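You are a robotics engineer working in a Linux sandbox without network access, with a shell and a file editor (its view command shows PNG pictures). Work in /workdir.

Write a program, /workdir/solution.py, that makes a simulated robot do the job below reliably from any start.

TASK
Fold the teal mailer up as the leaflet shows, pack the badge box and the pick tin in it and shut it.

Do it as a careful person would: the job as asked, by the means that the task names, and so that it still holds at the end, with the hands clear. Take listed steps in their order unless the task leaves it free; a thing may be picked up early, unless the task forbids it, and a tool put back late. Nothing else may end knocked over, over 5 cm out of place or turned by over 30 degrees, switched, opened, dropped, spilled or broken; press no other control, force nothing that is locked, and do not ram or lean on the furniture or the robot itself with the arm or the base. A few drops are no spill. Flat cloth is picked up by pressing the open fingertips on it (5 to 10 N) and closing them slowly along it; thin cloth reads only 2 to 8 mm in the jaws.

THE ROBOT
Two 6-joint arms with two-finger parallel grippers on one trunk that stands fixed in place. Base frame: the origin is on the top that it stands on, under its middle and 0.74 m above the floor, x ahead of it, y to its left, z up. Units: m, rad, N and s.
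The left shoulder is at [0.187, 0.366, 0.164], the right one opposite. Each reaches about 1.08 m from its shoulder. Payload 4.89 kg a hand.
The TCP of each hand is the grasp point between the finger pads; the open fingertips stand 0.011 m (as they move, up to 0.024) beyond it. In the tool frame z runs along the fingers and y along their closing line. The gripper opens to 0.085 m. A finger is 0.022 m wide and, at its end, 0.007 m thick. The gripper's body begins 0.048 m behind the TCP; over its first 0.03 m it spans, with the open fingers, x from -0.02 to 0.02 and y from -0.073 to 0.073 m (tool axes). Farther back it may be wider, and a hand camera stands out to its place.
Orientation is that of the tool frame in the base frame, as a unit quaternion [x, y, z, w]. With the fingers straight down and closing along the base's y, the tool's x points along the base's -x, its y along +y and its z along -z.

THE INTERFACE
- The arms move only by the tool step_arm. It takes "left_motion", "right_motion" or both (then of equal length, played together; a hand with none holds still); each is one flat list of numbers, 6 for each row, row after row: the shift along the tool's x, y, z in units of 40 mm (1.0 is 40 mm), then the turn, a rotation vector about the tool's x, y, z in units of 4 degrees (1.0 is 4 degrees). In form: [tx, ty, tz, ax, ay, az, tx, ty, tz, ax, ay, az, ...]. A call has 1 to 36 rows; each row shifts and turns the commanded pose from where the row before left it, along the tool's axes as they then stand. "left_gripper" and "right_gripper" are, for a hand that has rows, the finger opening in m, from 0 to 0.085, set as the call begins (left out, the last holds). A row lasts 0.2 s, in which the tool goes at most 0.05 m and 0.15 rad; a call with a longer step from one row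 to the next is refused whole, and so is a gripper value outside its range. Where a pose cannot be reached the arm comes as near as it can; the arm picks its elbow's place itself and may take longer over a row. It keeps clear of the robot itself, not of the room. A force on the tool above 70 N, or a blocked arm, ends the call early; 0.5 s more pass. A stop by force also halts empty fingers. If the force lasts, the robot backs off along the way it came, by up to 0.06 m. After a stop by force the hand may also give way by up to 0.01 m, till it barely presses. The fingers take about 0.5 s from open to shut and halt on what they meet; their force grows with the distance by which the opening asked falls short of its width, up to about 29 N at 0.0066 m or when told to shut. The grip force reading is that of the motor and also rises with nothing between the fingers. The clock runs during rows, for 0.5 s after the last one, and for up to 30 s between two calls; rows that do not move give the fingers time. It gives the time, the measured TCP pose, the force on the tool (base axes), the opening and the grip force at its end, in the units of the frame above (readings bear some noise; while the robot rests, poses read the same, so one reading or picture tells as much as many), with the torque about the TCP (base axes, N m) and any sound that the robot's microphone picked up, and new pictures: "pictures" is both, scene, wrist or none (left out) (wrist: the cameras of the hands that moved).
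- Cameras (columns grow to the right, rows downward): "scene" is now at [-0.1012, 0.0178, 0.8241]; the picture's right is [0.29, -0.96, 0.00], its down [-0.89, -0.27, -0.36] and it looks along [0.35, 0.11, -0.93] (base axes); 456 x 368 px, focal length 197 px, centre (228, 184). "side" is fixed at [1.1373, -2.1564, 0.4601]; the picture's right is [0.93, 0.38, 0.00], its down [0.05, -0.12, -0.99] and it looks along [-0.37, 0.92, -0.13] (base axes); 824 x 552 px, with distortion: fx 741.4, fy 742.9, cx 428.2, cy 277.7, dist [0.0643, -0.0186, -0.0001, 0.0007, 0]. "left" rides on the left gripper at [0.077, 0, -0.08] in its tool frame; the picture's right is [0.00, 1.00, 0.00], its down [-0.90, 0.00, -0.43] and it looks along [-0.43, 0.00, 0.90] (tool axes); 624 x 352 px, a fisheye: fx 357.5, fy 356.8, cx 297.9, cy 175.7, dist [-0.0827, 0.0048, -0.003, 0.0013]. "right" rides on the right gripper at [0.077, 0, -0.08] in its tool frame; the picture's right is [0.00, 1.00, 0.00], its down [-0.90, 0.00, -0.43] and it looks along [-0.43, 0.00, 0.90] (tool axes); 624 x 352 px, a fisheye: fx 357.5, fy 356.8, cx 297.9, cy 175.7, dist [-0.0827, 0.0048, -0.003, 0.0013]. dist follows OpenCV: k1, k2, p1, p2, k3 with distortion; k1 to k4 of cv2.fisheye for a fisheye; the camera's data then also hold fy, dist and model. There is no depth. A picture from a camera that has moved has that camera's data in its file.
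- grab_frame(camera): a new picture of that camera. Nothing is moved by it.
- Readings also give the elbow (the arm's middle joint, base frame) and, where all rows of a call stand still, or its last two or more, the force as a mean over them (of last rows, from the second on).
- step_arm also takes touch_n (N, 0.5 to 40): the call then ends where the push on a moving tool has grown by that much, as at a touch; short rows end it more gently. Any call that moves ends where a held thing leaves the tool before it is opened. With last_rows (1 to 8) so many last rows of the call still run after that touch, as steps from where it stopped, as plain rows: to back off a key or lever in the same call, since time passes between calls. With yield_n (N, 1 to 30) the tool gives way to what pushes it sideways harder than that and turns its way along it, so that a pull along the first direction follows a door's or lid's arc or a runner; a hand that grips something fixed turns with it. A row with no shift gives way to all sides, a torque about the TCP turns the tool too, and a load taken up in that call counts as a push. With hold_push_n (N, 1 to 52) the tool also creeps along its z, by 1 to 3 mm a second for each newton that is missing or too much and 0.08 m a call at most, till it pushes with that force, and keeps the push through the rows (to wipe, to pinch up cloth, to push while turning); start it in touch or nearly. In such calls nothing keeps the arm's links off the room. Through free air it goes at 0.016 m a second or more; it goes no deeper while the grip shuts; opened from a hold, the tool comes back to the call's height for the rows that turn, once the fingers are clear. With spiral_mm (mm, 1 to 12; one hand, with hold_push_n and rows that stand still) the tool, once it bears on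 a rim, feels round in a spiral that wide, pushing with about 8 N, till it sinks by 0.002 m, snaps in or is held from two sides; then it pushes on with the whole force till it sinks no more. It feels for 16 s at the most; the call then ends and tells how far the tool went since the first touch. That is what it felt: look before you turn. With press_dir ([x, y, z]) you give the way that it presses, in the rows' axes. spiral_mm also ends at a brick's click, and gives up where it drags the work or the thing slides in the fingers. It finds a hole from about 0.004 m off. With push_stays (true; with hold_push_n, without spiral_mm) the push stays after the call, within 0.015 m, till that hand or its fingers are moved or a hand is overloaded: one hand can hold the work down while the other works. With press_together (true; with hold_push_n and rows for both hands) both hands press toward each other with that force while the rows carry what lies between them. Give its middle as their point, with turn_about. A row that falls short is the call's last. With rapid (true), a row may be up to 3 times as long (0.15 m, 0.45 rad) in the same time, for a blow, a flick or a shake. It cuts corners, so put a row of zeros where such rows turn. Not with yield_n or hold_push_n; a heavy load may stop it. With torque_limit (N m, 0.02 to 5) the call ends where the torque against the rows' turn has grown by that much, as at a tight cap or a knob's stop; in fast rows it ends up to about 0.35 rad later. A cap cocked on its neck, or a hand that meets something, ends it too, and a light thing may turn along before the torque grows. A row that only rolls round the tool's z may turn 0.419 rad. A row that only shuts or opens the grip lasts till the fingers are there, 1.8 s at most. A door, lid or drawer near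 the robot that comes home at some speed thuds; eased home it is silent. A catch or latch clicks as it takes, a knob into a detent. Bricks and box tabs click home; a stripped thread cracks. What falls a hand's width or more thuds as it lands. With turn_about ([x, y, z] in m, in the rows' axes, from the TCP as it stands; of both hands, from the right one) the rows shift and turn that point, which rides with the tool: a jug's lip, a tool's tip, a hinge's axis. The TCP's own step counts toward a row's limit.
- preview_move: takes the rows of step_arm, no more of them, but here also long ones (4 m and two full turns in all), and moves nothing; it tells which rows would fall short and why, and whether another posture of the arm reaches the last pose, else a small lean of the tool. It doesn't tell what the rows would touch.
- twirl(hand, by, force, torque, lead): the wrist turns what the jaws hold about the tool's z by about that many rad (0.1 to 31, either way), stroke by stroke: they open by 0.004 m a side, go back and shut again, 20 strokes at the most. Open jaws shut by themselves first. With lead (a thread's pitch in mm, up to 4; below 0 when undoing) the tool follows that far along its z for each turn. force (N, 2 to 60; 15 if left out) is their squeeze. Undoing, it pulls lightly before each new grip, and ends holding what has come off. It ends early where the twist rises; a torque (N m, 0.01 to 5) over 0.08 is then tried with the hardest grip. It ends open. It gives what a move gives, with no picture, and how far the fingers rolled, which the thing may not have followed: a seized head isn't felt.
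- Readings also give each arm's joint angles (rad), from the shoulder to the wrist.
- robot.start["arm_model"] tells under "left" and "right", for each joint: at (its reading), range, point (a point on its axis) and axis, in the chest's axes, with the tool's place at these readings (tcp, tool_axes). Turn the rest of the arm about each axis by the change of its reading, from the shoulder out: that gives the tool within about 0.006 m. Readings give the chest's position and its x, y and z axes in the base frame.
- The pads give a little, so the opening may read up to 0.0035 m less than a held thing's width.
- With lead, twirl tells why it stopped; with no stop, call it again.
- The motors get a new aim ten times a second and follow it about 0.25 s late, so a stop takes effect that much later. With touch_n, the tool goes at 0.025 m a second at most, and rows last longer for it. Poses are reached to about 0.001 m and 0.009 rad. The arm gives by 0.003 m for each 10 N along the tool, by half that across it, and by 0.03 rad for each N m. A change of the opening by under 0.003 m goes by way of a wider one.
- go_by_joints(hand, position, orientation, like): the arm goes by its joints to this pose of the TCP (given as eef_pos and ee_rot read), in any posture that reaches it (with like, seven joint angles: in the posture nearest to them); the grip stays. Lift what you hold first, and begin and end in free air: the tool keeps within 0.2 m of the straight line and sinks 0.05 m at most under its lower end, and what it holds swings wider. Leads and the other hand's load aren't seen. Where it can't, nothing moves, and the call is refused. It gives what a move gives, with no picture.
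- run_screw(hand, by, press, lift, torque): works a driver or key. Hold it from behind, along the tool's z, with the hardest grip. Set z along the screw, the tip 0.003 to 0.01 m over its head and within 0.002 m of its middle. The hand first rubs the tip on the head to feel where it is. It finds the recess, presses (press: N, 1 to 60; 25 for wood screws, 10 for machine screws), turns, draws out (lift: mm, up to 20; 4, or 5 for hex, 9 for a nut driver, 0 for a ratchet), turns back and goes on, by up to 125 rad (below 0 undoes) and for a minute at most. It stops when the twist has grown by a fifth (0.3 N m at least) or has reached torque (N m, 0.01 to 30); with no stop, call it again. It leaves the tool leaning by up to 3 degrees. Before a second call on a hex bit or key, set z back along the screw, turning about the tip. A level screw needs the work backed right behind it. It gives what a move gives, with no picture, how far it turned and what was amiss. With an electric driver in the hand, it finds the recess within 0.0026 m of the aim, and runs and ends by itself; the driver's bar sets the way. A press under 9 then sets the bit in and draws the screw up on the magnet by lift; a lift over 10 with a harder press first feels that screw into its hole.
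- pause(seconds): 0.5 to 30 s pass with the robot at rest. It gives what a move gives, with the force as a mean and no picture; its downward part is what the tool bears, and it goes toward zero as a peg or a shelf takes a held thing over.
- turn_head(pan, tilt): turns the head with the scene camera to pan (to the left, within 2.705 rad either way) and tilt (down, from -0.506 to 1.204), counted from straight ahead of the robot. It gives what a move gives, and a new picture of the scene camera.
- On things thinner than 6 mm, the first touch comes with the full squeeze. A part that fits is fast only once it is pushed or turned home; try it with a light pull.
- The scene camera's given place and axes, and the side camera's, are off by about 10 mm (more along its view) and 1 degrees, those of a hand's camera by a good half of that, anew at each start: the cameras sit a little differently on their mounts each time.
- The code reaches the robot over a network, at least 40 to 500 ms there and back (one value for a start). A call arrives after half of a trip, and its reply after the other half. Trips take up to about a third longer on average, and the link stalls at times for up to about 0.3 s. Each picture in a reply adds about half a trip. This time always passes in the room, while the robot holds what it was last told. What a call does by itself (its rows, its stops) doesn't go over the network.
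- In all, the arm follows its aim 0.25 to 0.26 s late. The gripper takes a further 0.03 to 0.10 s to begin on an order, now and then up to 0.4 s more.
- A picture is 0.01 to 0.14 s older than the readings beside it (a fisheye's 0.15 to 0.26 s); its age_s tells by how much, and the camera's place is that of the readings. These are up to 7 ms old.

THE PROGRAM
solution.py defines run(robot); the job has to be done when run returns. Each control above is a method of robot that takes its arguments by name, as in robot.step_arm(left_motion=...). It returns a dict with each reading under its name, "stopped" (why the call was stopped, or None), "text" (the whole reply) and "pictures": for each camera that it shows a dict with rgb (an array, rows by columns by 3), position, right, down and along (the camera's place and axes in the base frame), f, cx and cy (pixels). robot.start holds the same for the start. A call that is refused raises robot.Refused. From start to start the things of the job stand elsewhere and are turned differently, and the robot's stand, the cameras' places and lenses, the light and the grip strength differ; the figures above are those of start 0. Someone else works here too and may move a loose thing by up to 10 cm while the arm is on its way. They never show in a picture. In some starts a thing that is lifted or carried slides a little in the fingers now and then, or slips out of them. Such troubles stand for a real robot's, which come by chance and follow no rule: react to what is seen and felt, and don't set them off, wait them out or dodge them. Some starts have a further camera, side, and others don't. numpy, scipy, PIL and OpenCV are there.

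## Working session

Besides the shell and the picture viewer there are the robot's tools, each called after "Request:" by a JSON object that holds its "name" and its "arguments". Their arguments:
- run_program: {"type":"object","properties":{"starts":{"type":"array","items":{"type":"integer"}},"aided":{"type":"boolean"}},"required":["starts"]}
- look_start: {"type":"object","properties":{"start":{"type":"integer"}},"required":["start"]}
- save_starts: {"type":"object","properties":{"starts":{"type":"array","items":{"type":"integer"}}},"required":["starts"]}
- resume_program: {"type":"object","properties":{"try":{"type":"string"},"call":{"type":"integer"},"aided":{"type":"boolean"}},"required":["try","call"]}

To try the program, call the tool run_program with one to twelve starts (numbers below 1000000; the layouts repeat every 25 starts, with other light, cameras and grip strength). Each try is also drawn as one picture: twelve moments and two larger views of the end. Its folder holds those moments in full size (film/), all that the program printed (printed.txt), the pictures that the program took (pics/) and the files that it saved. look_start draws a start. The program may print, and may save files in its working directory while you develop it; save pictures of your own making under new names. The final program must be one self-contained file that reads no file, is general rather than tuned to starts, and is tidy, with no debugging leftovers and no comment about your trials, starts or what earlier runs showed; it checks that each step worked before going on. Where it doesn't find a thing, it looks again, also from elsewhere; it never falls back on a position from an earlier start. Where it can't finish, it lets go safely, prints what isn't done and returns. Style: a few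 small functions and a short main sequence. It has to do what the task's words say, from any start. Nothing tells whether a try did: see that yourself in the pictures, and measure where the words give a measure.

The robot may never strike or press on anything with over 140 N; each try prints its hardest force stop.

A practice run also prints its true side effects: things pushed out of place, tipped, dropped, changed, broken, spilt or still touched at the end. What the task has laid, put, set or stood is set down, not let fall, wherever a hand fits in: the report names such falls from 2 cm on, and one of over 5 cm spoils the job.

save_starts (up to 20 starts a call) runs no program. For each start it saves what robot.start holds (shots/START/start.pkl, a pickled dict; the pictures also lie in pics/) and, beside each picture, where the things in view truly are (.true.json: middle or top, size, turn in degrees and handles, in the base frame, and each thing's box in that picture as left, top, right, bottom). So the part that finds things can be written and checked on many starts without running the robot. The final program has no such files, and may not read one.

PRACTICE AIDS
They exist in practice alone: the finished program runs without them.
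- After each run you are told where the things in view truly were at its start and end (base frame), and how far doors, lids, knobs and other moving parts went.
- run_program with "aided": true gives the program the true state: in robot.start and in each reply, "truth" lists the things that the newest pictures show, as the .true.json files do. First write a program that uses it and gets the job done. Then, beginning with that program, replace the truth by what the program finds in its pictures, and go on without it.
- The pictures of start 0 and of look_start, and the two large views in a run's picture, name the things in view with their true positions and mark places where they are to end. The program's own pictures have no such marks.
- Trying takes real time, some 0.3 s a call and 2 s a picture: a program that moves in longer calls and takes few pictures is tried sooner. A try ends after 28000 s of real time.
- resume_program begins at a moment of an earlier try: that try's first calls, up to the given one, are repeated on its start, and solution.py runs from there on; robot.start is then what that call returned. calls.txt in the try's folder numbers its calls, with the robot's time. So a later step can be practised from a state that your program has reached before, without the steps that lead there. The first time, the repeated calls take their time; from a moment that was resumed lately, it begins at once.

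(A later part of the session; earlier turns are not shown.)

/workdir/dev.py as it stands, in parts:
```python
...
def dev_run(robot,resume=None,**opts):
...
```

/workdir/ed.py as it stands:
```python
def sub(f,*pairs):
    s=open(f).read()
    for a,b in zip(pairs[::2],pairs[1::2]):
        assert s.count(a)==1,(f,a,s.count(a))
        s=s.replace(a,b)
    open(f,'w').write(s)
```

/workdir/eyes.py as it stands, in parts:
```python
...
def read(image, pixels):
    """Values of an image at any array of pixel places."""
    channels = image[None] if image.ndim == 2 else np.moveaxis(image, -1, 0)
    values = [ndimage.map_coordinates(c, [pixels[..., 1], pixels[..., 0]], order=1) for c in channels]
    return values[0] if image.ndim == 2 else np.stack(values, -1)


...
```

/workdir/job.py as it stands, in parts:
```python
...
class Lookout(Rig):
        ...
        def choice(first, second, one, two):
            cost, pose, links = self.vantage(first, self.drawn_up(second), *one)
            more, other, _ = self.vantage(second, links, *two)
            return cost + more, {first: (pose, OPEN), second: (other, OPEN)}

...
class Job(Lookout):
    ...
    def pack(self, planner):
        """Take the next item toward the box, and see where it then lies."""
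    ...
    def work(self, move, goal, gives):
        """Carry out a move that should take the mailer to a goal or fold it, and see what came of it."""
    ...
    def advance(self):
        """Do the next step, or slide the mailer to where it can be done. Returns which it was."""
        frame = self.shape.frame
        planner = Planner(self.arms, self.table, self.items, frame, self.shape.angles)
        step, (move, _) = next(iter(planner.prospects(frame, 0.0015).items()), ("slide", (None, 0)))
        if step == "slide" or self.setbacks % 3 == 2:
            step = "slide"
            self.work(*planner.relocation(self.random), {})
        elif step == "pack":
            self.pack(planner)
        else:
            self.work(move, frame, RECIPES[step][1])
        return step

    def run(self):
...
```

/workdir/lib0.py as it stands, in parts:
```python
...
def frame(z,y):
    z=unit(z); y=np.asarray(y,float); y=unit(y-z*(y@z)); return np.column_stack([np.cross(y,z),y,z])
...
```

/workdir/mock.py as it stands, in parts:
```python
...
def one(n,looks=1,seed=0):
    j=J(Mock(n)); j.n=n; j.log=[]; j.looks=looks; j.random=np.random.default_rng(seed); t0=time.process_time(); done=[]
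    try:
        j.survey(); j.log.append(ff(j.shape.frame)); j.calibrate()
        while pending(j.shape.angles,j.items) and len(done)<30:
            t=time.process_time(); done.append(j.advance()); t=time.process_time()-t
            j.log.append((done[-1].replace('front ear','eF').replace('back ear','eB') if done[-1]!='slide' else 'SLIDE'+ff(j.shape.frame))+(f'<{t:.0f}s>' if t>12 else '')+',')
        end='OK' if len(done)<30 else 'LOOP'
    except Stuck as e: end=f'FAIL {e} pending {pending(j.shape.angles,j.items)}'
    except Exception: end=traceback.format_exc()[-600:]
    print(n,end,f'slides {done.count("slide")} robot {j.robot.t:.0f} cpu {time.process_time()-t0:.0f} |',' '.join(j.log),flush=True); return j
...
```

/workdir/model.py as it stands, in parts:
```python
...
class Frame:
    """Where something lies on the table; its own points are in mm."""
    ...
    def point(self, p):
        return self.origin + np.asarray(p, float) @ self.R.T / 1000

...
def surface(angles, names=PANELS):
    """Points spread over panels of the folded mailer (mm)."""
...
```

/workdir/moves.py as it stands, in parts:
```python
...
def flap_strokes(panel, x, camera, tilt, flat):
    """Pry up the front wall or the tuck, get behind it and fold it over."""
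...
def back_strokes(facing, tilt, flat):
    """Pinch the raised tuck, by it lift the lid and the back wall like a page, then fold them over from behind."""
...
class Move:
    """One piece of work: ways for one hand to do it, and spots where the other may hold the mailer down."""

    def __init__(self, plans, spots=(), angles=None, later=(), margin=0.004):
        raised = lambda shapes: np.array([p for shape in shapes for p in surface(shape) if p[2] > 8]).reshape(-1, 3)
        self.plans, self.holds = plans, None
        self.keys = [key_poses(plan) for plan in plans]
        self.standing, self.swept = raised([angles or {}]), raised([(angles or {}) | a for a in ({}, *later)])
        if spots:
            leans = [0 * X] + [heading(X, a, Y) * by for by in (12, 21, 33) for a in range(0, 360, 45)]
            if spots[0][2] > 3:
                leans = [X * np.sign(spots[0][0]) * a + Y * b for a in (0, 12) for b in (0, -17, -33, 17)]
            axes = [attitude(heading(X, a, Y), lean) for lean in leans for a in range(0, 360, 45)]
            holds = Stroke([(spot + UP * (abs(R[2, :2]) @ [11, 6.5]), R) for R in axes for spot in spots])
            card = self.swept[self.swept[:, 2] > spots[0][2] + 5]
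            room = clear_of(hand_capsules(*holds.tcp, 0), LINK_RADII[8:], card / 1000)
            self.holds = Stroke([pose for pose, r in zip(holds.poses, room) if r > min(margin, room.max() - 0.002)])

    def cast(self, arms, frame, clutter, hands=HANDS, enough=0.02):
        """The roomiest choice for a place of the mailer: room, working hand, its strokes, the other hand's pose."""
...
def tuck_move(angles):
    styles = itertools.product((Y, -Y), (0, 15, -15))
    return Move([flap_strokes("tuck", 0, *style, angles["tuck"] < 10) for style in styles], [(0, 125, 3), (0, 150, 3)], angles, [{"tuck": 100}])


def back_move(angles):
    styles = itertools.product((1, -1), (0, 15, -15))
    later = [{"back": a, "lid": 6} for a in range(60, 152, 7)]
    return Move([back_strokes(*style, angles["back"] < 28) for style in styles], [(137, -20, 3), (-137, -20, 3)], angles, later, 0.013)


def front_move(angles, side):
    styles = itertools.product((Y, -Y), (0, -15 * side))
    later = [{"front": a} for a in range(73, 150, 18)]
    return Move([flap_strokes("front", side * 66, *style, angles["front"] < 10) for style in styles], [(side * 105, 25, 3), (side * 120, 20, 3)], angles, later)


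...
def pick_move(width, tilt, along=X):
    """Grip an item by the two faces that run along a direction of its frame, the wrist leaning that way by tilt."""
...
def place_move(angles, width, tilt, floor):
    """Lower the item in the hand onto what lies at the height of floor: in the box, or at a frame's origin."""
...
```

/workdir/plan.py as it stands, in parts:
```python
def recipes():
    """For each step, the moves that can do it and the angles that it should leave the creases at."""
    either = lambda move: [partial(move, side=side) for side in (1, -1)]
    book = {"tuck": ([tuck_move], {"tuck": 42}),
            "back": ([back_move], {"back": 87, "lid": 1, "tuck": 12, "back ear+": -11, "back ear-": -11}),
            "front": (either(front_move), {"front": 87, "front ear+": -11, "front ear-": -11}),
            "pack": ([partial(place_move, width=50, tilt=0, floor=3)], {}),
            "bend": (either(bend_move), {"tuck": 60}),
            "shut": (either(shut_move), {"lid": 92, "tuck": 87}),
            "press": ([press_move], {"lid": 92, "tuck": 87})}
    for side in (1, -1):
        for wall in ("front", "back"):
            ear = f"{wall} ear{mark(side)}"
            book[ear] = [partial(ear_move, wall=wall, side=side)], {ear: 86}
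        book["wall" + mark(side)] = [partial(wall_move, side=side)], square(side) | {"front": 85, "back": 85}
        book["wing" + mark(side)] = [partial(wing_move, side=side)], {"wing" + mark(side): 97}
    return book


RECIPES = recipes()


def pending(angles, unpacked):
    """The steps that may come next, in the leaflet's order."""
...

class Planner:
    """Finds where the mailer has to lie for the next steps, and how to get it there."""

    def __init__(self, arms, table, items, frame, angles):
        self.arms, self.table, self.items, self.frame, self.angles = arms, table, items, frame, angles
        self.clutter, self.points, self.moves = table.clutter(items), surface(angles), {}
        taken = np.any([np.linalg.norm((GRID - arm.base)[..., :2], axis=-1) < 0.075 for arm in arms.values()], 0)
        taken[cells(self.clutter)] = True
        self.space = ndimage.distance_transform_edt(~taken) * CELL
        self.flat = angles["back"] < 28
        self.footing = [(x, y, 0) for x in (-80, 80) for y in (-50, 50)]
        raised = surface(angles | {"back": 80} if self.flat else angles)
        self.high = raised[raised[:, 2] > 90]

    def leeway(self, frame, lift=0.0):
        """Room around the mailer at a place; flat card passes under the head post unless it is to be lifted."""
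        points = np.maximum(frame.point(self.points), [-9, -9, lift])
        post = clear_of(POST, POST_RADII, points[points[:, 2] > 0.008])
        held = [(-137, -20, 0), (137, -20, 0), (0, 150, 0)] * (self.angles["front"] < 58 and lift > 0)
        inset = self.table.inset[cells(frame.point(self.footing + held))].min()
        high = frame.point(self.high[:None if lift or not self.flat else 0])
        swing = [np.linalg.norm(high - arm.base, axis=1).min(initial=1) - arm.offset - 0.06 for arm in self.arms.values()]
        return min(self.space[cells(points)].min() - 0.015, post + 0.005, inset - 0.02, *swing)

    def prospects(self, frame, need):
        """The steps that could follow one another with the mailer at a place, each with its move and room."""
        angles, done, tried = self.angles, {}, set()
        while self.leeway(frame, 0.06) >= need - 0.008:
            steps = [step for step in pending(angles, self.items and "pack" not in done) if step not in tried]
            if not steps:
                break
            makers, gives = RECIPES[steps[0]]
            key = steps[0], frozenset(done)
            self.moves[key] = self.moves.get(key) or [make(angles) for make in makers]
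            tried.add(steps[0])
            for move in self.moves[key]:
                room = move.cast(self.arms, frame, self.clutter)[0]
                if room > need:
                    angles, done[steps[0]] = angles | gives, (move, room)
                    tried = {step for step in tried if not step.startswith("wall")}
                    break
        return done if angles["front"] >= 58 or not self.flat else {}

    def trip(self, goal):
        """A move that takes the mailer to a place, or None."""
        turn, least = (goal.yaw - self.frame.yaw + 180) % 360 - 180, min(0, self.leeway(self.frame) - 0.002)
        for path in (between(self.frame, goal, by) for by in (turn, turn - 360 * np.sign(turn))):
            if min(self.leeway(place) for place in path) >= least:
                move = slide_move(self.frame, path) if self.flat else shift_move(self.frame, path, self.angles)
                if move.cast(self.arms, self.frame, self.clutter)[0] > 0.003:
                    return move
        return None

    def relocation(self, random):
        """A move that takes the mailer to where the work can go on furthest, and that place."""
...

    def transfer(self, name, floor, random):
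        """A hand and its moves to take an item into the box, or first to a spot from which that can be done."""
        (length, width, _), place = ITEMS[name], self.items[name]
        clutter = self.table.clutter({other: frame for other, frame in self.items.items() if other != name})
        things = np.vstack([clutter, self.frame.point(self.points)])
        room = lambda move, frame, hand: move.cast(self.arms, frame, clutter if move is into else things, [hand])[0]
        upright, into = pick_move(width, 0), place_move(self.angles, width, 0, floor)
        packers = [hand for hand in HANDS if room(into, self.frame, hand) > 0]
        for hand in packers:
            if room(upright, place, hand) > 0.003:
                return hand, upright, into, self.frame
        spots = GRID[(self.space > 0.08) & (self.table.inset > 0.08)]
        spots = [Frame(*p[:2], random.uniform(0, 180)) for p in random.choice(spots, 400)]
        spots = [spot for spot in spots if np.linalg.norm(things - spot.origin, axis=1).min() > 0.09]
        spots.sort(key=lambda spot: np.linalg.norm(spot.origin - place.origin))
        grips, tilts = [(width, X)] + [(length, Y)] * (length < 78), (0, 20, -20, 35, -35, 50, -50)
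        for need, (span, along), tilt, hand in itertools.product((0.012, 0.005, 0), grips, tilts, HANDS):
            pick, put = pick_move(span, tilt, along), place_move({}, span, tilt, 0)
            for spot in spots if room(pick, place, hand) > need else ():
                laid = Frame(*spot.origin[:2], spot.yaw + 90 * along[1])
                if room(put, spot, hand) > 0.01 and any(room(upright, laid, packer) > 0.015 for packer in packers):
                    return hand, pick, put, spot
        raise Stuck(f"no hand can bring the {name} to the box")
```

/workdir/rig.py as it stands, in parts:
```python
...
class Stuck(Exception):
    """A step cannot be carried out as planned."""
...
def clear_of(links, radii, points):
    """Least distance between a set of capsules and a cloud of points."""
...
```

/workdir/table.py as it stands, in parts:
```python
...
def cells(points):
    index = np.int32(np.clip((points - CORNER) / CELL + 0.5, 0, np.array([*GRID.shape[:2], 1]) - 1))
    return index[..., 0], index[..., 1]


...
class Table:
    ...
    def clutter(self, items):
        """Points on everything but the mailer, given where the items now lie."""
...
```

```bash
cd /workdir && export OMP_NUM_THREADS=1 OPENBLAS_NUM_THREADS=1 && for f in plan job moves rig; do cp $f.py tmp/${f}_v6.py; done && cat > tmp/edit1.py <<'EOF'
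exec(open('/workdir/ed.py').read())
sub('moves.py',
'''    def __init__(self, plans, spots=(), angles=None, later=(), margin=0.004):''',
'''    def __init__(self, plans, spots=(), angles=None, later=(), margin=0.004, rests=()):''',
'''        self.plans, self.holds = plans, None
''','''        self.plans, self.holds, self.rests = plans, None, [(0, 0, 0), *spots, *rests]
''',
'''    return Move([flap_strokes("tuck", 0, *style, angles["tuck"] < 10) for style in styles], [(0, 125, 3), (0, 150, 3)], angles, [{"tuck": 100}])''',
'''    plans = [flap_strokes("tuck", 0, *style, angles["tuck"] < 10) for style in styles]
    return Move(plans, [(0, 125, 3), (0, 150, 3)], angles, [{"tuck": 100}], rests=[(0, 175, 0)])''',
'''def back_move(angles):''','''def back_move(angles, side):''',
'''    return Move([back_strokes(*style, angles["back"] < 28) for style in styles], [(137, -20, 3), (-137, -20, 3)], angles, later, 0.013)''',
'''    plans = [back_strokes(*style, angles["back"] < 28) for style in styles]
    return Move(plans, [(side * 137, -20, 3)], angles, later, 0.013)''',
'''    return Move([flap_strokes("front", side * 66, *style, angles["front"] < 10) for style in styles], [(side * 105, 25, 3), (side * 120, 20, 3)], angles, later)''',
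'''    plans = [flap_strokes("front", side * 66, *style, angles["front"] < 10) for style in styles]
    return Move(plans, [(side * 105, 25, 3), (side * 120, 20, 3)], angles, later)''')
s=open('plan.py').read()
a=s.index('class Planner:'); b=s.index('    def trip(self, goal):'); c=s.index('    def transfer(self')
new='''class Planner:
    """Finds where the mailer has to lie for the next steps, and how to get it there."""

    def __init__(self, arms, table, items, frame, angles):
        self.arms, self.table, self.items, self.frame, self.angles = arms, table, items, frame, angles
        self.clutter, self.points, self.moves = table.clutter(items), surface(angles), {}
        taken = np.any([np.linalg.norm((GRID - arm.base)[..., :2], axis=-1) < 0.075 for arm in arms.values()], 0)
        taken[cells(self.clutter)] = True
        self.space = ndimage.distance_transform_edt(~taken) * CELL
        self.flat = angles["back"] < 28
        raised = surface(angles | {"back": 80} if self.flat else angles)
        self.high = raised[raised[:, 2] > 90]

    def support(self, frame, points):
        """How safely some points of the mailer lie within the table's rim."""
        return self.table.inset[cells(frame.point(points))].min() - 0.015

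    def leeway(self, frame, lift=0.0):
        """Room around the mailer at a place; flat card passes under the head post unless it is to be lifted."""
        points = np.maximum(frame.point(self.points), [-9, -9, lift])
        post = clear_of(POST, POST_RADII, points[points[:, 2] > 0.008])
        high = frame.point(self.high[:None if lift or not self.flat else 0])
        swing = [np.linalg.norm(high - arm.base, axis=1).min(initial=1) - arm.offset - 0.06 for arm in self.arms.values()]
        return min(self.space[cells(points)].min() - 0.015, post + 0.005, self.support(frame, FOOTING), *swing)

    def prospects(self, frame, need):
        """The steps that could follow one another with the mailer at a place, each with its move and room."""
        angles, done, tried = self.angles, {}, set()
        while self.leeway(frame, 0.06) >= need - 0.008:
            steps = [step for step in pending(angles, self.items and "pack" not in done) if step not in tried]
            if not steps or steps == ["pack"] and not any(self.picks(min(self.items), frame, need)):
                break
            makers, gives = RECIPES[steps[0]]
            key = steps[0], frozenset(done)
            self.moves[key] = self.moves.get(key) or [make(angles) for make in makers]
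            tried.add(steps[0])
            for move in self.moves[key]:
                room = move.cast(self.arms, frame, self.clutter)[0] if self.support(frame, move.rests) > 0 else 0
                if room > need:
                    angles, done[steps[0]] = angles | gives, (move, room)
                    tried = {step for step in tried if not step.startswith("wall")}
                    break
        return {step: done[step] for step in done if step == "tuck" or angles["front"] >= 58 or not self.flat}

'''
tail='''    def beside(self, name, frame):
        """Points on everything but one item, with the mailer at a place."""
        others = {other: place for other, place in self.items.items() if other != name}
        return np.vstack([self.table.clutter(others), frame.point(self.points)])

    def picks(self, name, frame, need):
        """The hands and grips that can pick an item up with the mailer at a place."""
        (length, width, _), things = ITEMS[name], self.beside(name, frame)
        for (span, along), tilt, hand in itertools.product([(width, X)] + [(length, Y)] * (length < 78), TILTS, HANDS):
            key = span, tilt
            self.moves[key] = self.moves.get(key) or pick_move(span, tilt, along)
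            if self.moves[key].cast(self.arms, self.items[name], things, [hand])[0] > need:
                yield hand, span, tilt, along

    def transfer(self, name, floor, random):
        """A hand and its moves to take an item into the box, or first to a spot from which that can be done."""
        place, width, things = self.items[name], ITEMS[name][1], self.beside(name, self.frame)
        room = lambda move, frame, hand: move.cast(self.arms, frame, things, [hand])[0]
        upright, into = pick_move(width, 0), place_move(self.angles, width, 0, floor)
        packers = [hand for hand in HANDS if into.cast(self.arms, self.frame, self.clutter, [hand])[0] > 0]
        for hand in packers:
            if room(upright, place, hand) > 0.003:
                return hand, upright, into, self.frame
        spots = GRID[(self.space > 0.08) & (self.table.inset > 0.08)]
        spots = [Frame(*p[:2], random.uniform(0, 180)) for p in random.choice(spots, 400)]
        spots = [spot for spot in spots if np.linalg.norm(things - spot.origin, axis=1).min() > 0.09]
        spots.sort(key=lambda spot: np.linalg.norm(spot.origin - place.origin))
        for need in (0.012, 0.005, 0):
            for hand, span, tilt, along in self.picks(name, self.frame, need):
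                put = place_move({}, span, tilt, 0)
                for spot in spots:
                    laid = Frame(*spot.origin[:2], spot.yaw + 90 * along[1])
                    if room(put, spot, hand) > 0.01 and any(room(upright, laid, packer) > 0.015 for packer in packers):
                        return hand, self.moves[span, tilt], put, spot
        raise Stuck(f"no hand can bring the {name} to the box")
'''
s=s[:a]+new+s[b:c]+tail
s=s.replace('''RECIPES = recipes()
''','''RECIPES = recipes()
FOOTING = [(x, y, 0) for x in (-75, 75) for y in (-45, 45)]
TILTS = (0, 20, -20, 35, -35, 50, -50)
''').replace('"back": ([back_move],','"back": (either(back_move),')
open('plan.py','w').write(s)
sub('job.py','''        step, (move, _) = next(iter(planner.prospects(frame, 0.0015).items()), ("slide", (None, 0)))
        if step == "slide" or self.setbacks % 3 == 2:
            step = "slide"
            self.work(*planner.relocation(self.random), {})
        elif step == "pack":
            self.pack(planner)
        else:
            self.work(move, frame, RECIPES[step][1])
        return step
''','''        steps = planner.prospects(frame, 0.0015)
        if not steps or self.setbacks % 3 == 2 or list(steps) == ["tuck"] and not self.done:
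            self.work(*planner.relocation(self.random), {})
            return "slide"
        step = next(iter(steps))
        if step == "pack":
            self.pack(planner)
        else:
            self.work(steps[step][0], frame, RECIPES[step][1])
        return step
''')
EOF
python tmp/edit1.py && (timeout 560 python mock.py 1 10 19 3 > tmp/mA.txt 2>&1 &) ; timeout 560 python mock.py 1 24 9 17 > tmp/mB.txt 2>&1; sleep 20; cat tmp/mA.txt tmp/mB.txt | cut -c1-620
```

```text
10 OK slides 8 robot 1057 cpu 65 | (0.193 -0.048 66) l44 SLIDE(0.189 -0.124 3), l44 SLIDE(0.186 -0.148 -6), l44 SLIDE(0.188 -0.121 -6), l44 SLIDE(0.206 -0.115 6), l44 SLIDE(0.205 -0.090 12), l19 tuck, l5 back, l5 front, l26 eB+, l16 eF+, l59 SLIDE(0.195 -0.012 74), r19 eF-, l87 SLIDE(0.198 0.002 128), r27 eB-, r16 wall-, l70 SLIDE(0.204 -0.013 77), l25 wall+, badge:l pack, pick :r(-0.030 0.240 112) pack, pick :r pack, l61 wing+, r31 wing-, r34 bend, r31 shut,
19 OK slides 3 robot 851 cpu 61 | (0.465 -0.003 73) l30 SLIDE(0.492 -0.028 85)<31s>, l26 tuck, r28 back, r28 front, l11 eB+, r21 eB-, l24 eF+, r40 eF-, r16 wall-, l52 SLIDE(0.452 -0.034 99), l16 wall+, [route 7s] badge:l pack, l79 SLIDE(0.384 -0.004 73), pick :r(0.520 0.350 130) pack, pick :l pack, l71 wing+, r69 wing-, r49 bend, r31 shut,
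24 OK slides 4 robot 857 cpu 39 | (0.194 0.071 125) l54 SLIDE(0.187 0.100 169), r20 tuck, r13 back, l27 front, r23 eB-, r16 eF-, l34 SLIDE(0.222 0.026 105), l23 eF+, l98 SLIDE(0.197 -0.024 54), l22 eB+, l16 wall+, l73 SLIDE(0.223 0.026 97), r15 wall-, badge:l pack, pick :r pack, l49 wing+, r63 wing-, r49 bend, r31 shut,
9 OK slides 5 robot 971 cpu 46 | (0.165 -0.057 65) l44 SLIDE(0.204 -0.070 12), l8 tuck, l44 SLIDE(0.173 -0.102 5), l36 back, r11 front, l26 eB+, l16 eF+, l104 SLIDE(0.195 0.007 66), r25 eF-, l81 SLIDE(0.185 0.022 127), r19 eB-, r16 wall-, l70 SLIDE(0.204 0.002 77), l24 wall+, badge:l pack, pick :r(0.230 0.200 172) pack, pick :l pack, l55 wing+, r34 wing-, r34 bend, r31 shut,
17 OK slides 3 robot 870 cpu 40 | (0.173 -0.079 118) l24 SLIDE(0.218 -0.061 127)<13s>, r22 tuck, r17 back, r18 front, r20 eB-, l30 eF+, r17 eF-, l116 SLIDE(0.217 -0.093 63), l25 eB+, l7 wall+, l62 SLIDE(0.216 -0.041 103), r24 wall-, badge:l(0.220 -0.240 160) pack, badge:l pack, pick :r(0.240 0.300 92) pack, pick :r pack, l32 wing+, r36 wing-, r49 bend, r31 shut,
```

```bash
cd /workdir && export OMP_NUM_THREADS=1 OPENBLAS_NUM_THREADS=1 && cat > tmp/edit2.py <<'EOF'
exec(open('/workdir/ed.py').read())
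sub('plan.py','''        return self.table.inset[cells(frame.point(points))].min() - 0.015''','''        return self.table.inset[cells(frame.point(points))].min() - 0.012''',
'''                room = move.cast(self.arms, frame, self.clutter)[0] if self.support(frame, move.rests) > 0 else 0
''','''                room = self.support(frame, move.rests)
                room = min(room, move.cast(self.arms, frame, self.clutter)[0]) if room > need else 0
''','''self.support(frame, FOOTING), *swing)''','''self.support(frame, FOOTING) - 0.005, *swing)''')
sub('mock.py','t0=time.process_time(); done=[]','t0=time.process_time(); done=j.done')
EOF
python tmp/edit2.py; (nohup python mock.py 1 10 24 19 3 5 9 11 17 18 20 0 1 2 4 6 7 8 12 13 14 15 16 21 22 23 > tmp/mA.txt 2>&1 &); cat > solution.py <<'EOF'
exec(open('/workdir/dev.py').read())
def run(robot): dev_run(robot,resume=('080_start2',346))
EOF
ls runs | tail -8; ls runs/080_start2 | grep state | tr '\n' ' '
```

```text
078_start9
079_start19
080_start0
080_start1
080_start11
080_start2
080_start20
080_start4
state0053.pkl state0087.pkl state0116.pkl state0151.pkl state0172.pkl state0193.pkl state0212.pkl state0228.pkl state0248.pkl state0300.pkl state0346.pkl 
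```

Request:
{"name": "resume_program", "arguments": {"try": "080_start2", "call": 346, "aided": true}}

```text
start 2: the program ran to its end; ended at 1432 s after 365 calls; force stops 1, the hardest at 70 N; side effects: none; picture: runs/081_start2/film.png
truly, at the start (base frame, m): teal mailer middle [0.337, 0.056, 0.002], turned 78.0 degrees; badge box middle [0.228, -0.35, 0.009], turned 106.0 degrees; teal mailer inside top [0.333, 0.056, 0.003], turned 78.0 degrees; pick tin middle [0.235, 0.315, 0.008], turned 58.0 degrees; teal mailer right inner wall middle [0.374, 0.23, 0.002], turned to 0.0 degrees (shut 90.0, open 0.0); teal mailer right front ear middle [0.437, 0.139, 0.002], turned to -0.0 degrees (shut 90.0, open 0.0); teal mailer right wall top middle [0.368, 0.198, 0.002], turned to 0.0 degrees (shut 90.0, open 0.0); teal mailer left front ear middle [0.394, -0.062, 0.002], turned to -0.0 degrees (shut 90.0, open 0.0); teal mailer right outer wall middle [0.361, 0.166, 0.002], turned to -0.0 degrees (shut 90.0, open 0.0); teal mailer front wall middle [0.417, 0.038, 0.002], turned to 0.0 degrees (shut 90.0, open 0.0); teal mailer right back ear middle [0.28, 0.173, 0.002], turned to 0.0 degrees (shut 90.0, open 0.0); teal mailer left wall top middle [0.307, -0.087, 0.002], turned to 0.0 degrees (shut 90.0, open 0.0); teal mailer left inner wall middle [0.3, -0.119, 0.002], turned to 0.0 degrees (shut 90.0, open 0.0); teal mailer left outer wall middle [0.313, -0.055, 0.002], turned to -0.0 degrees (shut 90.0, open 0.0)
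truly, at the end (base frame, m): teal mailer middle [0.351, 0.102, 0.002], turned 106.0 degrees; badge box middle [0.347, 0.129, 0.012], turned 107.0 degrees; teal mailer inside top [0.347, 0.101, 0.003], turned 106.0 degrees; pick tin middle [0.342, 0.132, 0.028], turned -73.0 degrees; teal mailer tuck flap middle [0.387, 0.113, 0.133], turned to 67.2 degrees (shut 90.0, open 0.0); teal mailer right lid wing middle [0.33, 0.168, 0.087], turned to 97.3 degrees (shut 90.0, open 0.0); teal mailer lid middle [0.333, 0.097, 0.1], turned to 37.5 degrees (shut 90.0, open 0.0); teal mailer right wall top middle [0.329, 0.179, 0.06], turned to 93.9 degrees (shut 90.0, open 0.0); teal mailer left lid wing middle [0.368, 0.035, 0.087], turned to 97.1 degrees (shut 90.0, open 0.0); teal mailer right outer wall middle [0.328, 0.183, 0.031], turned to 89.5 degrees (shut 90.0, open 0.0); teal mailer right inner wall middle [0.33, 0.176, 0.031], turned to 85.4 degrees (shut 90.0, open 0.0); teal mailer right front ear middle [0.359, 0.188, 0.031], turned to 89.4 degrees (shut 90.0, open 0.0); teal mailer right back ear middle [0.301, 0.171, 0.029], turned to 89.5 degrees (shut 90.0, open 0.0); teal mailer left wall top middle [0.374, 0.025, 0.06], turned to 94.6 degrees (shut 90.0, open 0.0); teal mailer back wall middle [0.302, 0.088, 0.031], turned to 91.3 degrees (shut 90.0, open 0.0); teal mailer front wall middle [0.404, 0.118, 0.031], turned to 85.9 degrees (shut 90.0, open 0.0)
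truly, parts that move: teal mailer right inner wall turns from 90 (shut) to 0 (open) degrees: 0 at the start, 0 to 107.8 on the way, 85.4 at the end; teal mailer right front ear turns from 90 (shut) to 0 (open) degrees: -0 at the start, -28.7 to 168 on the way, 89.4 at the end; teal mailer right wall top turns from 90 (shut) to 0 (open) degrees: 0 at the start, -0.1 to 95.1 on the way, 93.9 at the end; teal mailer left front ear turns from 90 (shut) to 0 (open) degrees: -0 at the start, -28.7 to 163.9 on the way, 89.4 at the end; teal mailer right outer wall turns from 90 (shut) to 0 (open) degrees: -0 at the start, -0.2 to 90.5 on the way, 89.5 at the end; teal mailer front wall turns from 90 (shut) to 0 (open) degrees: 0 at the start, 0 to 148.9 on the way, 85.9 at the end; teal mailer right back ear turns from 90 (shut) to 0 (open) degrees: 0 at the start, -27.4 to 153.9 on the way, 89.5 at the end; teal mailer left wall top turns from 90 (shut) to 0 (open) degrees: 0 at the start, -0.4 to 95.5 on the way, 94.6 at the end
346 pack badge l (0.228 -0.351 106) to box -> 85% () err(0.9 2.6 -0.1) packed 1 badge(-2 -9 12 -0 0) pick (267 98 8 -38 0)
378 pack pick  r (0.234 0.315 58) to box -> 86% () err(0.7 2.2 0.3) packed 2 badge(-1 -9 12 -0 0) pick (1 -6 28 -0 0)
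410 w+ l65 -> 80% (4) err(1.5 2.0 0.0) w+41/77 -> 88% (50) err(0.9 1.7 -0.2) w+=77
438 w+ l67 -> 85% (31) err(1.2 1.8 0.1) w+=97
462 w- r73 [the right hand stopped: stopped in row 18 (left hand): the force on the tool passed its limit at 70 N (the rea] -> 91% (28) err(-0.3 2.0 0.0) w-=59
484 w- r76 -> 86% (30) err(0.7 2.1 -0.1) w-=97
508 bend r51 -> 85% (67) err(0.2 1.9 0.3) tuck56/59 tuck=56
532 shut r28 -> 77% (4 61) err(0.9 2.2 0.3) -> 79% (58 94) err(0.1 2.4 0.2) tuck70/67 lid34/37 lid=34 tuck=70
565 shut r33 [the right hand stopped: stopped in row 15 (right hand): the force on the tool changed by as much as was asked;] -> 78% (4 60) err(0.4 2.4 0.3) tuck72/67 -> 79% (56 94) err(0.3 2.2 0.1) lid=35 tuck=69
593 shut r33 [the right hand stopped: stopped in row 15 (right hand): the force on the tool changed by as much as was asked;] -> 79% (4 58) err(0.7 2.3 0.2) w-100/97 -> 79% (61 93) err(0.2 2.1 0.2) w-101/97 lid=35 tuck=69
622 slide l74 [the arms did not get to their places] -> 77% () err(0.9 2.1 -0.2) w-101/97 (0.341 0.103 103)
627 shut r33 [the right hand stopped: stopped in row 15 (right hand): the force on the tool changed by as much as was asked;] -> 79% (3 62) err(0.6 2.4 0.1) -> 79% (59 96) err(0.4 2.2 0.1) lid=35 tuck=69
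654 shut r33 [the right hand stopped: stopped in row 15 (right hand): the force on the tool changed by as much as was asked;] -> 77% (5 62) err(0.3 2.2 0.2) w-101/97 lid=38 tuck=66
677 slide l76 [the arms did not get to their places] -> 77% () err(0.7 2.3 0.2) (0.348 0.103 106)
682 shut r32 [the right hand stopped: stopped in row 22 (right hand): the force on the tool changed by as much as was asked;] -> 78% (4 63) err(1.0 2.0 0.1) -> 76% (66 95) err(1.1 2.1 -0.1) lid=35 tuck=69
Not done: shut and what follows.
[the step 'shut' does not succeed]
real 2578 sim 1432 calls 711
```

```bash
cd /workdir && awk '/=== call 462/,/=== call 484/' runs/081_start2/log.txt | cut -c1-260; awk '/=== call 508/,/=== call 593/' runs/081_start2/log.txt | cut -c1-260; grep -A6 '=== call 622' runs/081_start2/log.txt | cut -c1-200; cut -c1-60 tmp/mA.txt; grep -o '.\{30\}STUCK.\{60\}' tmp/mA.txt
```

```text
=== call 462
r73
  plan 0 ('(78 -5 68)', '(1.0 0.1 -0.2)', '(0.20 -0.54)')
  472 - l (78 -4 71) g0 F(1 -0 1)  M(-1 -2 0 0)
  473 - l (77 -4 63) g0 F(2 7 39)  M(-1 -2 0 0)
  474 0 r (-94 90 120) g0 F(0 0 1)  M(-0 -2 0 0)
    stopped: stopped in row 18 (left hand): the force on the tool passed its limit at 70 N (the readings are from after the stop); the commanded pose is now the me
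  475 1 r! (-52 27 122) g0 F(-1 -1 1) t+=95 w-=104 M(-6 9 -9 14)
[the right hand stopped: stopped in row 18 (left hand): the force on the tool passed its limit at 70 N (the rea]
-> 91% (28) err(-0.3 2.0 0.0)
  fit 4.4s true F=86 B=89 tuck=12 eF+=89 eB+=89 w+=97 o+=90 t+=95 i+=85 eF-=89 w-=58 t-=95
  now (0.321 0.105 96) F=84 B=88 tuck=11 w+=97 w-=59 L+ L- t=1003 cpu=5
=== call 484
=== call 508
r51
  plan 0 ('(78 -15 64)', '(1.0 0.0 -0.2)', '(0.21 -0.00)')
  517 - l (78 -15 68) g0 F(-0 -0 -0)  M(-1 -2 0 0)
  518 - l (78 -15 61) g0 F(1 9 41)  M(-1 -2 0 0)
  519 0 r (-20 58 184) g70 F(0 -1 -0)  M(-1 -2 0 0)
  520 1 r (-20 58 184) g3 F(-1 -1 1) tuck=4 M(-1 -2 0 0)
  522 2 r (-20 35 159) g3 F(-1 -1 2) tuck=103 M(-1 -3 0 0)
  523 3 r (-20 39 175) g3 F(-1 -0 2) tuck=59 M(-1 -3 0 0)
  524 4 r (-20 -3 205) g40 F(-1 -1 0)  M(-1 -3 0 0)
-> 85% (67) err(0.2 1.9 0.3) tuck56/59
  fit 1.7s true B=88 tuck=59 eF+=89 w+=97 o+=90 t+=94 i+=85 eF-=89 w-=97 o-=90 t-=95 i-=84
  now (0.323 0.105 95) F=84 B=88 tuck=56 w+=97 w-=98 L+ L- t=1096 cpu=2
=== call 532
r28
  plan 0 ('(86 -5 64)', '(1.0 0.0 -0.2)', '(0.21 -0.00)')
  543 - l (86 -5 69) g0 F(1 -0 0)  M(-0 -2 -0 0)
  544 - l (85 -5 60) g0 F(2 10 41)  M(-0 -2 -0 0)
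  545 0 r (-0 37 155) g50 F(-0 -1 3) lid=5 tuck=99 M(-0 -2 -0 0)
    stopped: stopped in row 9 (right hand): the held thing left the tool; the commanded pose is now the measured one
  547 1 r (0 -28 81) g36 F(-0 1 8) B=91 lid=63 tuck=116 M(-0 -2 -0 0)
  548 2 r (-0 -31 90) g35 F(1 1 8) tuck=102 M(-0 -2 -0 0)
  549 3 r (-1 -45 85) g67 F(-5 13 22)  M(-1 -6 1 0)
  551 4 r (-1 -44 85) g65 F(-0 4 4) tuck=67 w+=101 M(-2 -8 2 0)
  552 5 r (1 -46 136) g64 F(-1 0 -0) lid=37 w+=97 M(-2 -8 3 0)
-> 77% (4 61) err(0.9 2.2 0.3)
  fit 2.2s true B=91 lid=37 tuck=67 eF+=89 w+=97 o+=90 t+=94 i+=85 eF-=89 w-=97 o-=90 t-=95 i-=85
-> 79% (58 94) err(0.1 2.4 0.2) tuck70/67 lid34/37
  fit 4.2s true F=86 B=91 lid=37 tuck=67 eF+=89 eB+=90 w+=97 o+=90 t+=94 i+=85 eF-=89 w-=97 o-=90 t-=95 i-=85
  now (0.329 0.104 98) F=84 B=94 lid=34 tuck=70 w+=96 w-=99 L+ L- t=1159 cpu=7
=== call 565
r33
  plan 0 ('(86 -5 64)', '(1.0 0.0 -0.2)', '(0.21 -0.00)')
  575 - l (86 -5 68) g0 F(-0 -0 -0)  M(-1 -2 0 0)
  576 - l (85 -5 60) g0 F(2 8 41)  M(-1 -2 0 0)
  577 0 r (-0 24 148) g50 F(-0 1 0)  M(-1 -2 0 0)
  578 1 r! (0 -34 89) g37 F(2 0 5) lid=63 M(-1 -2 0 0)
[the right hand stopped: stopped in row 15 (right hand): the force on the tool changed by as much as was asked;]
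-> 78% (4 60) err(0.4 2.4 0.3) tuck72/67
  fit 3.0s true F=86 B=91 lid=37 tuck=67 eF+=89 w+=97 o+=90 t+=94 i+=85 eF-=89 w-=97 o-=90 t-=95
-> 79% (56 94) err(0.3 2.2 0.1)
  fit 5.6s true F=86 B=91 lid=37 tuck=67 eF+=89 eB+=90 w+=97 o+=90 t+=94 i+=85 eF-=89 w-=97 o-=90 t-=95
  now (0.335 0.103 101) F=84 B=93 lid=35 tuck=69 w+=96 w-=99 L+ L- t=1212 cpu=10
=== call 593
=== call 622
l74
  plan 0 None
[the arms did not get to their places]
-> 77% () err(0.9 2.1 -0.2) w-101/97
  fit 0.7s true F=86 B=91 lid=37 tuck=67 eF+=89 w+=97 t+=94 eF-=89 eB-=90 w-=97 o-=90 t-=95 i-=85
  now (0.341 0.103 103) F=84 B=93 lid=35 tuck=69 w+=97 w-=101 L+ L- t=1277 cpu=3
10 OK slides 8 robot 1094 cpu 84 | (0.193 -0.048 66) l44 SLI
24 OK slides 4 robot 874 cpu 44 | (0.194 0.071 125) l49 SLID
19 OK slides 3 robot 851 cpu 66 | (0.465 -0.003 73) l30 SLID
3 OK slides 5 robot 942 cpu 46 | (0.221 0.157 71) r41 SLIDE(
5 OK slides 3 robot 798 cpu 52 | (0.269 0.132 125) r23 SLIDE
9 OK slides 5 robot 971 cpu 52 | (0.165 -0.057 65) l44 SLIDE
11 OK slides 5 robot 788 cpu 171 | (0.058 -0.150 -83) r24 SL
17 OK slides 3 robot 866 cpu 49 | (0.173 -0.079 118) l24 SLI
18 OK slides 4 robot 829 cpu 233 | (0.111 -0.192 -118) l22 S
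20 OK slides 2 robot 826 cpu 56 | (0.369 -0.093 24) r65 SLID
0 OK slides 3 robot 870 cpu 49 | (0.263 0.006 72) l44 SLIDE(
1 OK slides 3 robot 853 cpu 63 | (0.214 0.048 105) r60 SLIDE
2 OK slides 1 robot 733 cpu 34 | (0.337 0.056 78) l20 tuck, 
4 OK slides 1 robot 712 cpu 24 | (0.301 0.001 112) r4 tuck, 
6 OK slides 1 robot 760 cpu 22 | (0.266 0.124 79) l23 tuck, 
7 OK slides 3 robot 855 cpu 43 | (0.260 -0.001 97) r65 SLIDE
8 OK slides 2 robot 750 cpu 64 | (0.282 0.072 101) r61 [rout
12 OK slides 3 robot 903 cpu 48 | (0.234 -0.022 96) r65 SLID
13 OK slides 3 robot 787 cpu 53 | (0.240 -0.003 72) l44 SLID
14 OK slides 1 robot 745 cpu 24 | (0.295 -0.065 111) r16 tuc
15 OK slides 3 robot 851 cpu 53 | (0.203 -0.005 89) r65 SLID
16 OK slides 2 robot 803 cpu 44 | (0.255 -0.002 92) r65 SLID
21 OK slides 1 robot 707 cpu 29 | (0.263 0.097 81) l28 tuck,
22 OK slides 3 robot 814 cpu 60 | (0.242 0.042 91) r65 SLIDE
23 OK slides 4 robot 879 cpu 89 | (0.240 0.068 68) l34 SLIDE
8 eB-, l33 eF-, l38 @perform [STUCK the arms did not get to their places] SLIDE(0.216 -0.021 -1
4 eB-, l31 eF-, l31 @perform [STUCK the arms did not get to their places] SLIDE(0.240 -0.058 -1
```

View /workdir/runs/081_start2/film.png

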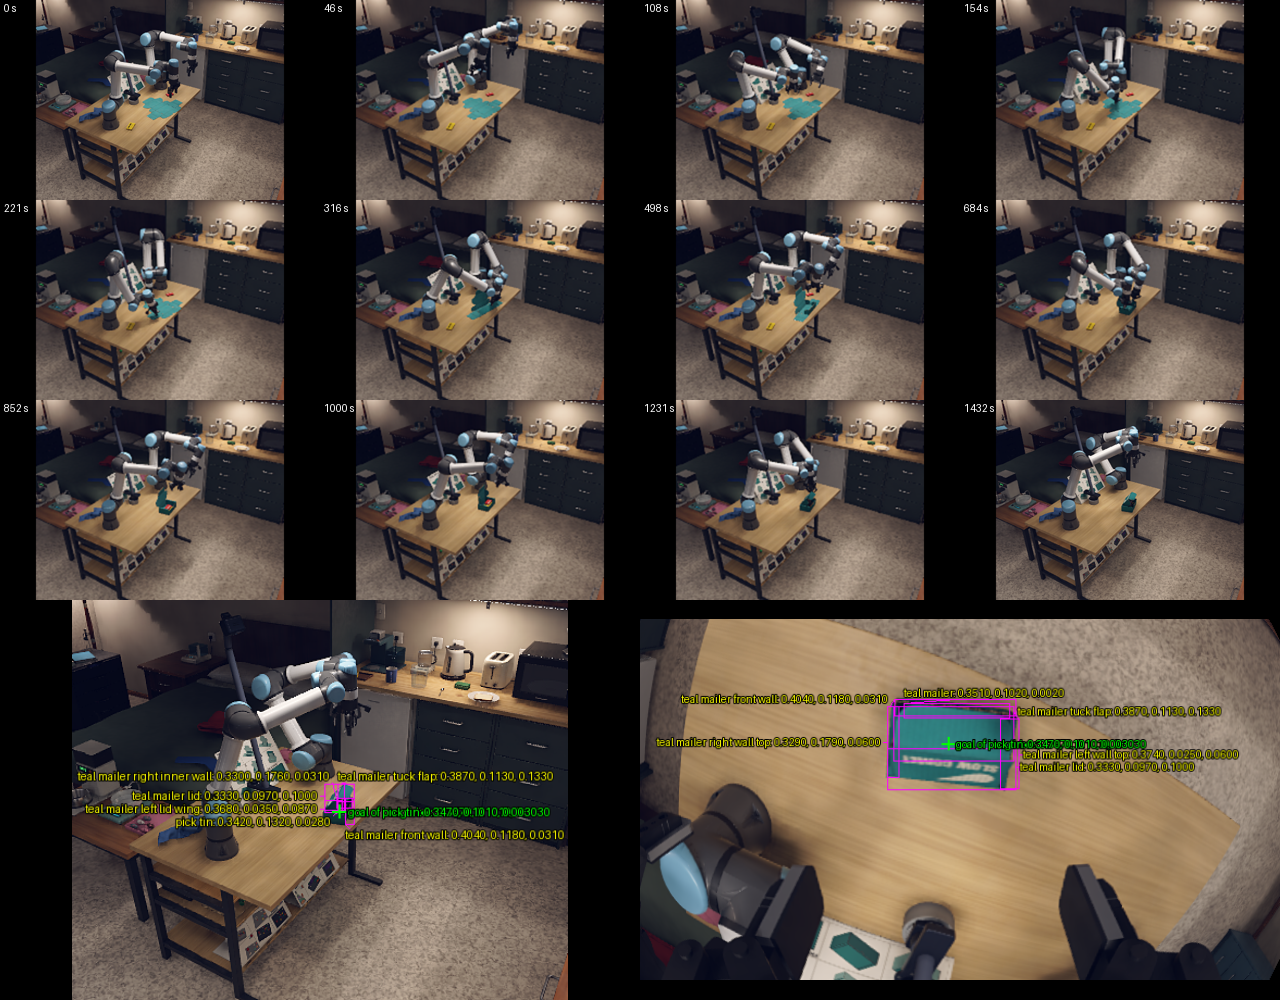

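```bash
cd /workdir && ls runs/081_start2 | head -20 | tr '\n' ' '; ls runs/081_start2/film; grep -nE '^ *(47[2-9]) ' runs/081_start2/calls.txt | cut -c1-500; awk '/=== call 410/,/=== call 462/' runs/081_start2/log.txt | cut -c1-200;  awk '/=== call 484/,/=== call 508/' runs/081_start2/log.txt | cut -c1-200; grep -B1 -A8 -E "78 -1?5 6|7[0-9] -1?5 6" runs/076_start4/log.txt | grep -E "plan|w[+-]=" | tail -20 | cut -c1-160
```

```text
calls.txt film film.png log.txt pics printed.txt solution.py state0346.pkl state0378.pkl state0410.pkl state0438.pkl state0462.pkl state0484.pkl state0508.pkl state0532.pkl state0565.pkl state0593.pkl state0622.pkl state0627.pkl state0654.pkl 00_0s.png
01_46s.png
02_108s.png
03_154s.png
04_221s.png
05_316s.png
06_498s.png
07_684s.png
08_852s.png
09_1000s.png
10_1231s.png
11_1432s.png
472:472 979.9 s step_arm
473:473 981.7 s step_arm
474:474 985.4 s step_arm
475:475 989.6 s step_arm
476:476 991.6 s step_arm
477:477 992.7 s step_arm
478:478 995.4 s step_arm
479:479 996.9 s step_arm
=== call 410
l65
  plan 0 ('(-78 -5 66)', '(-1.0 0.0 -0.2)', '(-0.20 -0.29)')
  420 - r (-77 -5 71) g0 F(0 -1 -0)  M(-0 -2 -0 0)
  421 - r (-76 -6 62) g0 F(-1 12 42)  M(-0 -2 -0 0)
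  422 0 l (96 96 119) g0 F(-0 0 0)  M(-0 -3 -0 0)
  424 1 l (37 49 119) g0 F(1 -0 2) i-=84 t-=95 w+=124 M(8 14 12 19)
  425 2 l (106 9 185) g0 F(0 -0 1) B=88 w+=77 M(8 14 12 22)
-> 80% (4) err(1.5 2.0 0.0) w+41/77
  fit 2.0s true F=86 B=88 tuck=12 eF+=89 w+=77 t+=93 eF-=89 eB-=89 o-=90 t-=95 i-=84
-> 88% (50) err(0.9 1.7 -0.2)
  fit 4.1s true F=86 B=88 tuck=12 eF+=89 eB+=89 w+=77 o+=90 t+=93 i+=87 eF-=89 eB-=89 o-=90 t-=95 i-=84
  now (0.341 0.068 110) F=84 B=88 tuck=11 w+=77 L+ L- t=910 cpu=7
=== call 438
l67
  plan 0 ('(-78 -5 65)', '(-0.7 0.7 0.1)', '(-0.20 -0.29)')
  449 - r (-77 -4 69) g0 F(0 0 -0)  M(-1 -2 -0 0)
  450 - r (-78 -5 61) g0 F(-1 14 42)  M(-1 -2 -0 0)
  451 0 l (109 46 120) g0 F(1 -0 -1)  M(-1 -2 -0 0)
  453 1 l (36 43 119) g0 F(0 -0 -1) lid=-6 w+=163 M(-1 -2 1 0)
  454 2 l (106 3 183) g0 F(1 1 -1) lid=-1 w+=97 M(-1 -2 1 0)
-> 85% (31) err(1.2 1.8 0.1)
  fit 2.2s true F=86 B=88 tuck=12 eF+=89 w+=97 o+=90 t+=93 eF-=89 o-=90 t-=95 i-=84
  now (0.341 0.068 111) F=84 B=87 tuck=12 w+=97 L+ L- t=964 cpu=3
=== call 462
=== call 484
r76
  plan 0 ('(78 -5 66)', '(1.0 0.0 -0.2)', '(0.20 -0.29)')
  495 - l (78 -5 70) g0 F(-1 -1 0) w-=58 M(0 -2 0 0)
  496 - l (78 -5 62) g0 F(1 10 40)  M(0 -2 0 0)
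  497 0 r (-113 58 118) g0 F(-0 -0 -0)  M(0 -3 0 0)
  499 1 r (-36 43 119) g0 F(-1 -1 0) lid=-6 w-=164 M(0 -3 -1 1)
  500 2 r (-106 2 184) g0 F(0 -0 -1) lid=-1 w-=98 M(0 -3 -1 1)
-> 86% (30) err(0.7 2.1 -0.1)
  fit 1.3s true F=86 B=88 tuck=12 eF+=89 w+=97 o+=90 t+=94 i+=85 eF-=89 w-=98 o-=90 t-=95
  now (0.322 0.105 95) F=84 B=88 tuck=10 w+=97 w-=97 L+ L- t=1055 cpu=2
=== call 508
  508 - l (79 -5 71) g0 F(-1 1 1) i+=86 w+=97 
  512 1 r (-36 48 119) g0 F(-1 -1 0) lid=-7 w-=165 M(0 -0 -1 2)
  513 2 r (-106 8 185) g0 F(-0 -0 1) lid=-1 w-=98 
  fit 1.6s true F=85 tuck=12 eF+=89 w+=97 o+=90 t+=93 i+=86 eF-=89 w-=98 o-=90 t-=93
  now (0.345 -0.002 81) F=85 B=92 tuck=12 w+=97 w-=98 L+ L- t=972 cpu=2
  fit 0.4s true tuck=53 eF+=89 w+=97 o+=90 t+=93 i+=86 eF-=89 w-=98 o-=90 t-=93 i-=86
```

```bash
cd /workdir && for d in $(grep -l "w[+-]=1" runs/*/log.txt); do echo "## $d"; grep -B7 -A1 -E "^ +[0-9]+ 1 .* w[+-]=" $d | grep -E "plan|^ +[0-9]+ [012] " | cut -c1-130; done | tail -70; grep -E "^ +[0-9]+ [0-9]+ .*F=(6|7|13|14)[0-9]" runs/080_start2/log.txt | cut -c1-120 | head
```

```text
## runs/076_start4/log.txt
  plan 0 ('(-80 -15 66)', '(-1.0 0.0 -0.2)', '(-0.20 -0.29)')
  448 0 l (95 100 116) g0 F(0 1 -0)  
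  450 1 l (36 53 118) g0 F(1 -1 1) lid=-3 w+=127 M(7 16 12 16)
  451 2 l (107 14 183) g0 F(1 0 -0) lid=-1 w+=76 M(8 16 12 18)
  plan 0 ('(-80 -5 68)', '(-1.0 0.1 -0.2)', '(-0.20 -0.54)')
  471 0 l (111 58 119) g0 F(-1 1 -0)  
  473 1 l (37 54 119) g0 F(0 -0 -1) lid=-7 w+=163 
  474 2 l (106 14 185) g0 F(-0 0 0) lid=-1 w+=97 
  plan 0 ('(80 -5 66)', '(1.0 0.0 -0.2)', '(0.20 -0.29)')
  490 0 r (-94 91 119) g0 F(1 -0 0)  
  492 1 r (-36 46 120) g0 F(-1 -1 0) t+=94 w+=108 w-=138 M(-7 13 -10 12)
  493 2 r (-107 5 186) g0 F(0 0 0) B=88 w+=111 w-=82 M(-8 13 -10 13)
  plan 0 ('(80 -5 68)', '(1.0 0.1 -0.2)', '(0.20 -0.54)')
  510 0 r (-108 48 120) g0 F(-0 0 -0)  
  512 1 r (-36 48 119) g0 F(-1 -1 0) lid=-7 w-=165 M(0 -0 -1 2)
  513 2 r (-106 8 185) g0 F(-0 -0 1) lid=-1 w-=98 
## runs/081_start2/log.txt
  plan 0 ('(-78 -5 66)', '(-1.0 0.0 -0.2)', '(-0.20 -0.29)')
  422 0 l (96 96 119) g0 F(-0 0 0)  M(-0 -3 -0 0)
  424 1 l (37 49 119) g0 F(1 -0 2) i-=84 t-=95 w+=124 M(8 14 12 19)
  425 2 l (106 9 185) g0 F(0 -0 1) B=88 w+=77 M(8 14 12 22)
  plan 0 ('(-78 -5 65)', '(-0.7 0.7 0.1)', '(-0.20 -0.29)')
  451 0 l (109 46 120) g0 F(1 -0 -1)  M(-1 -2 -0 0)
  453 1 l (36 43 119) g0 F(0 -0 -1) lid=-6 w+=163 M(-1 -2 1 0)
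  454 2 l (106 3 183) g0 F(1 1 -1) lid=-1 w+=97 M(-1 -2 1 0)
  plan 0 ('(78 -5 68)', '(1.0 0.1 -0.2)', '(0.20 -0.54)')
  474 0 r (-94 90 120) g0 F(0 0 1)  M(-0 -2 0 0)
  475 1 r! (-52 27 122) g0 F(-1 -1 1) t+=95 w-=104 M(-6 9 -9 14)
  plan 0 ('(78 -5 66)', '(1.0 0.0 -0.2)', '(0.20 -0.29)')
  497 0 r (-113 58 118) g0 F(-0 -0 -0)  M(0 -3 0 0)
  499 1 r (-36 43 119) g0 F(-1 -1 0) lid=-6 w-=164 M(0 -3 -1 1)
  500 2 r (-106 2 184) g0 F(0 -0 -1) lid=-1 w-=98 M(0 -3 -1 1)
  140 8 r (67 -82 36) g0 F(0 -3 -0) F=68 t+=2 
  141 9 r (66 -26 33) g0 F(1 -6 3) F=138 eF+=-3 eF-=-2 
  143 10 r (66 -20 26) g0 F(-4 -3 11) F=149 eF+=-29 eF-=-29 
  165 1 l (47 33 21) g0 F(2 -0 -0) B=77 eB+=154 F=72 M(-1 -2 0 0)
  186 1 l (48 -36 20) g0 F(1 0 -1) F=76 eF+=168 
  205 1 r (-48 -35 21) g0 F(-0 -0 -0) F=79 eF-=164 M(-0 -2 -0 0)
  242 2 r (-138 1 73) g0 F(1 -0 0) eB-=84 F=79 eF-=76 M(-2 -3 0 0)
```

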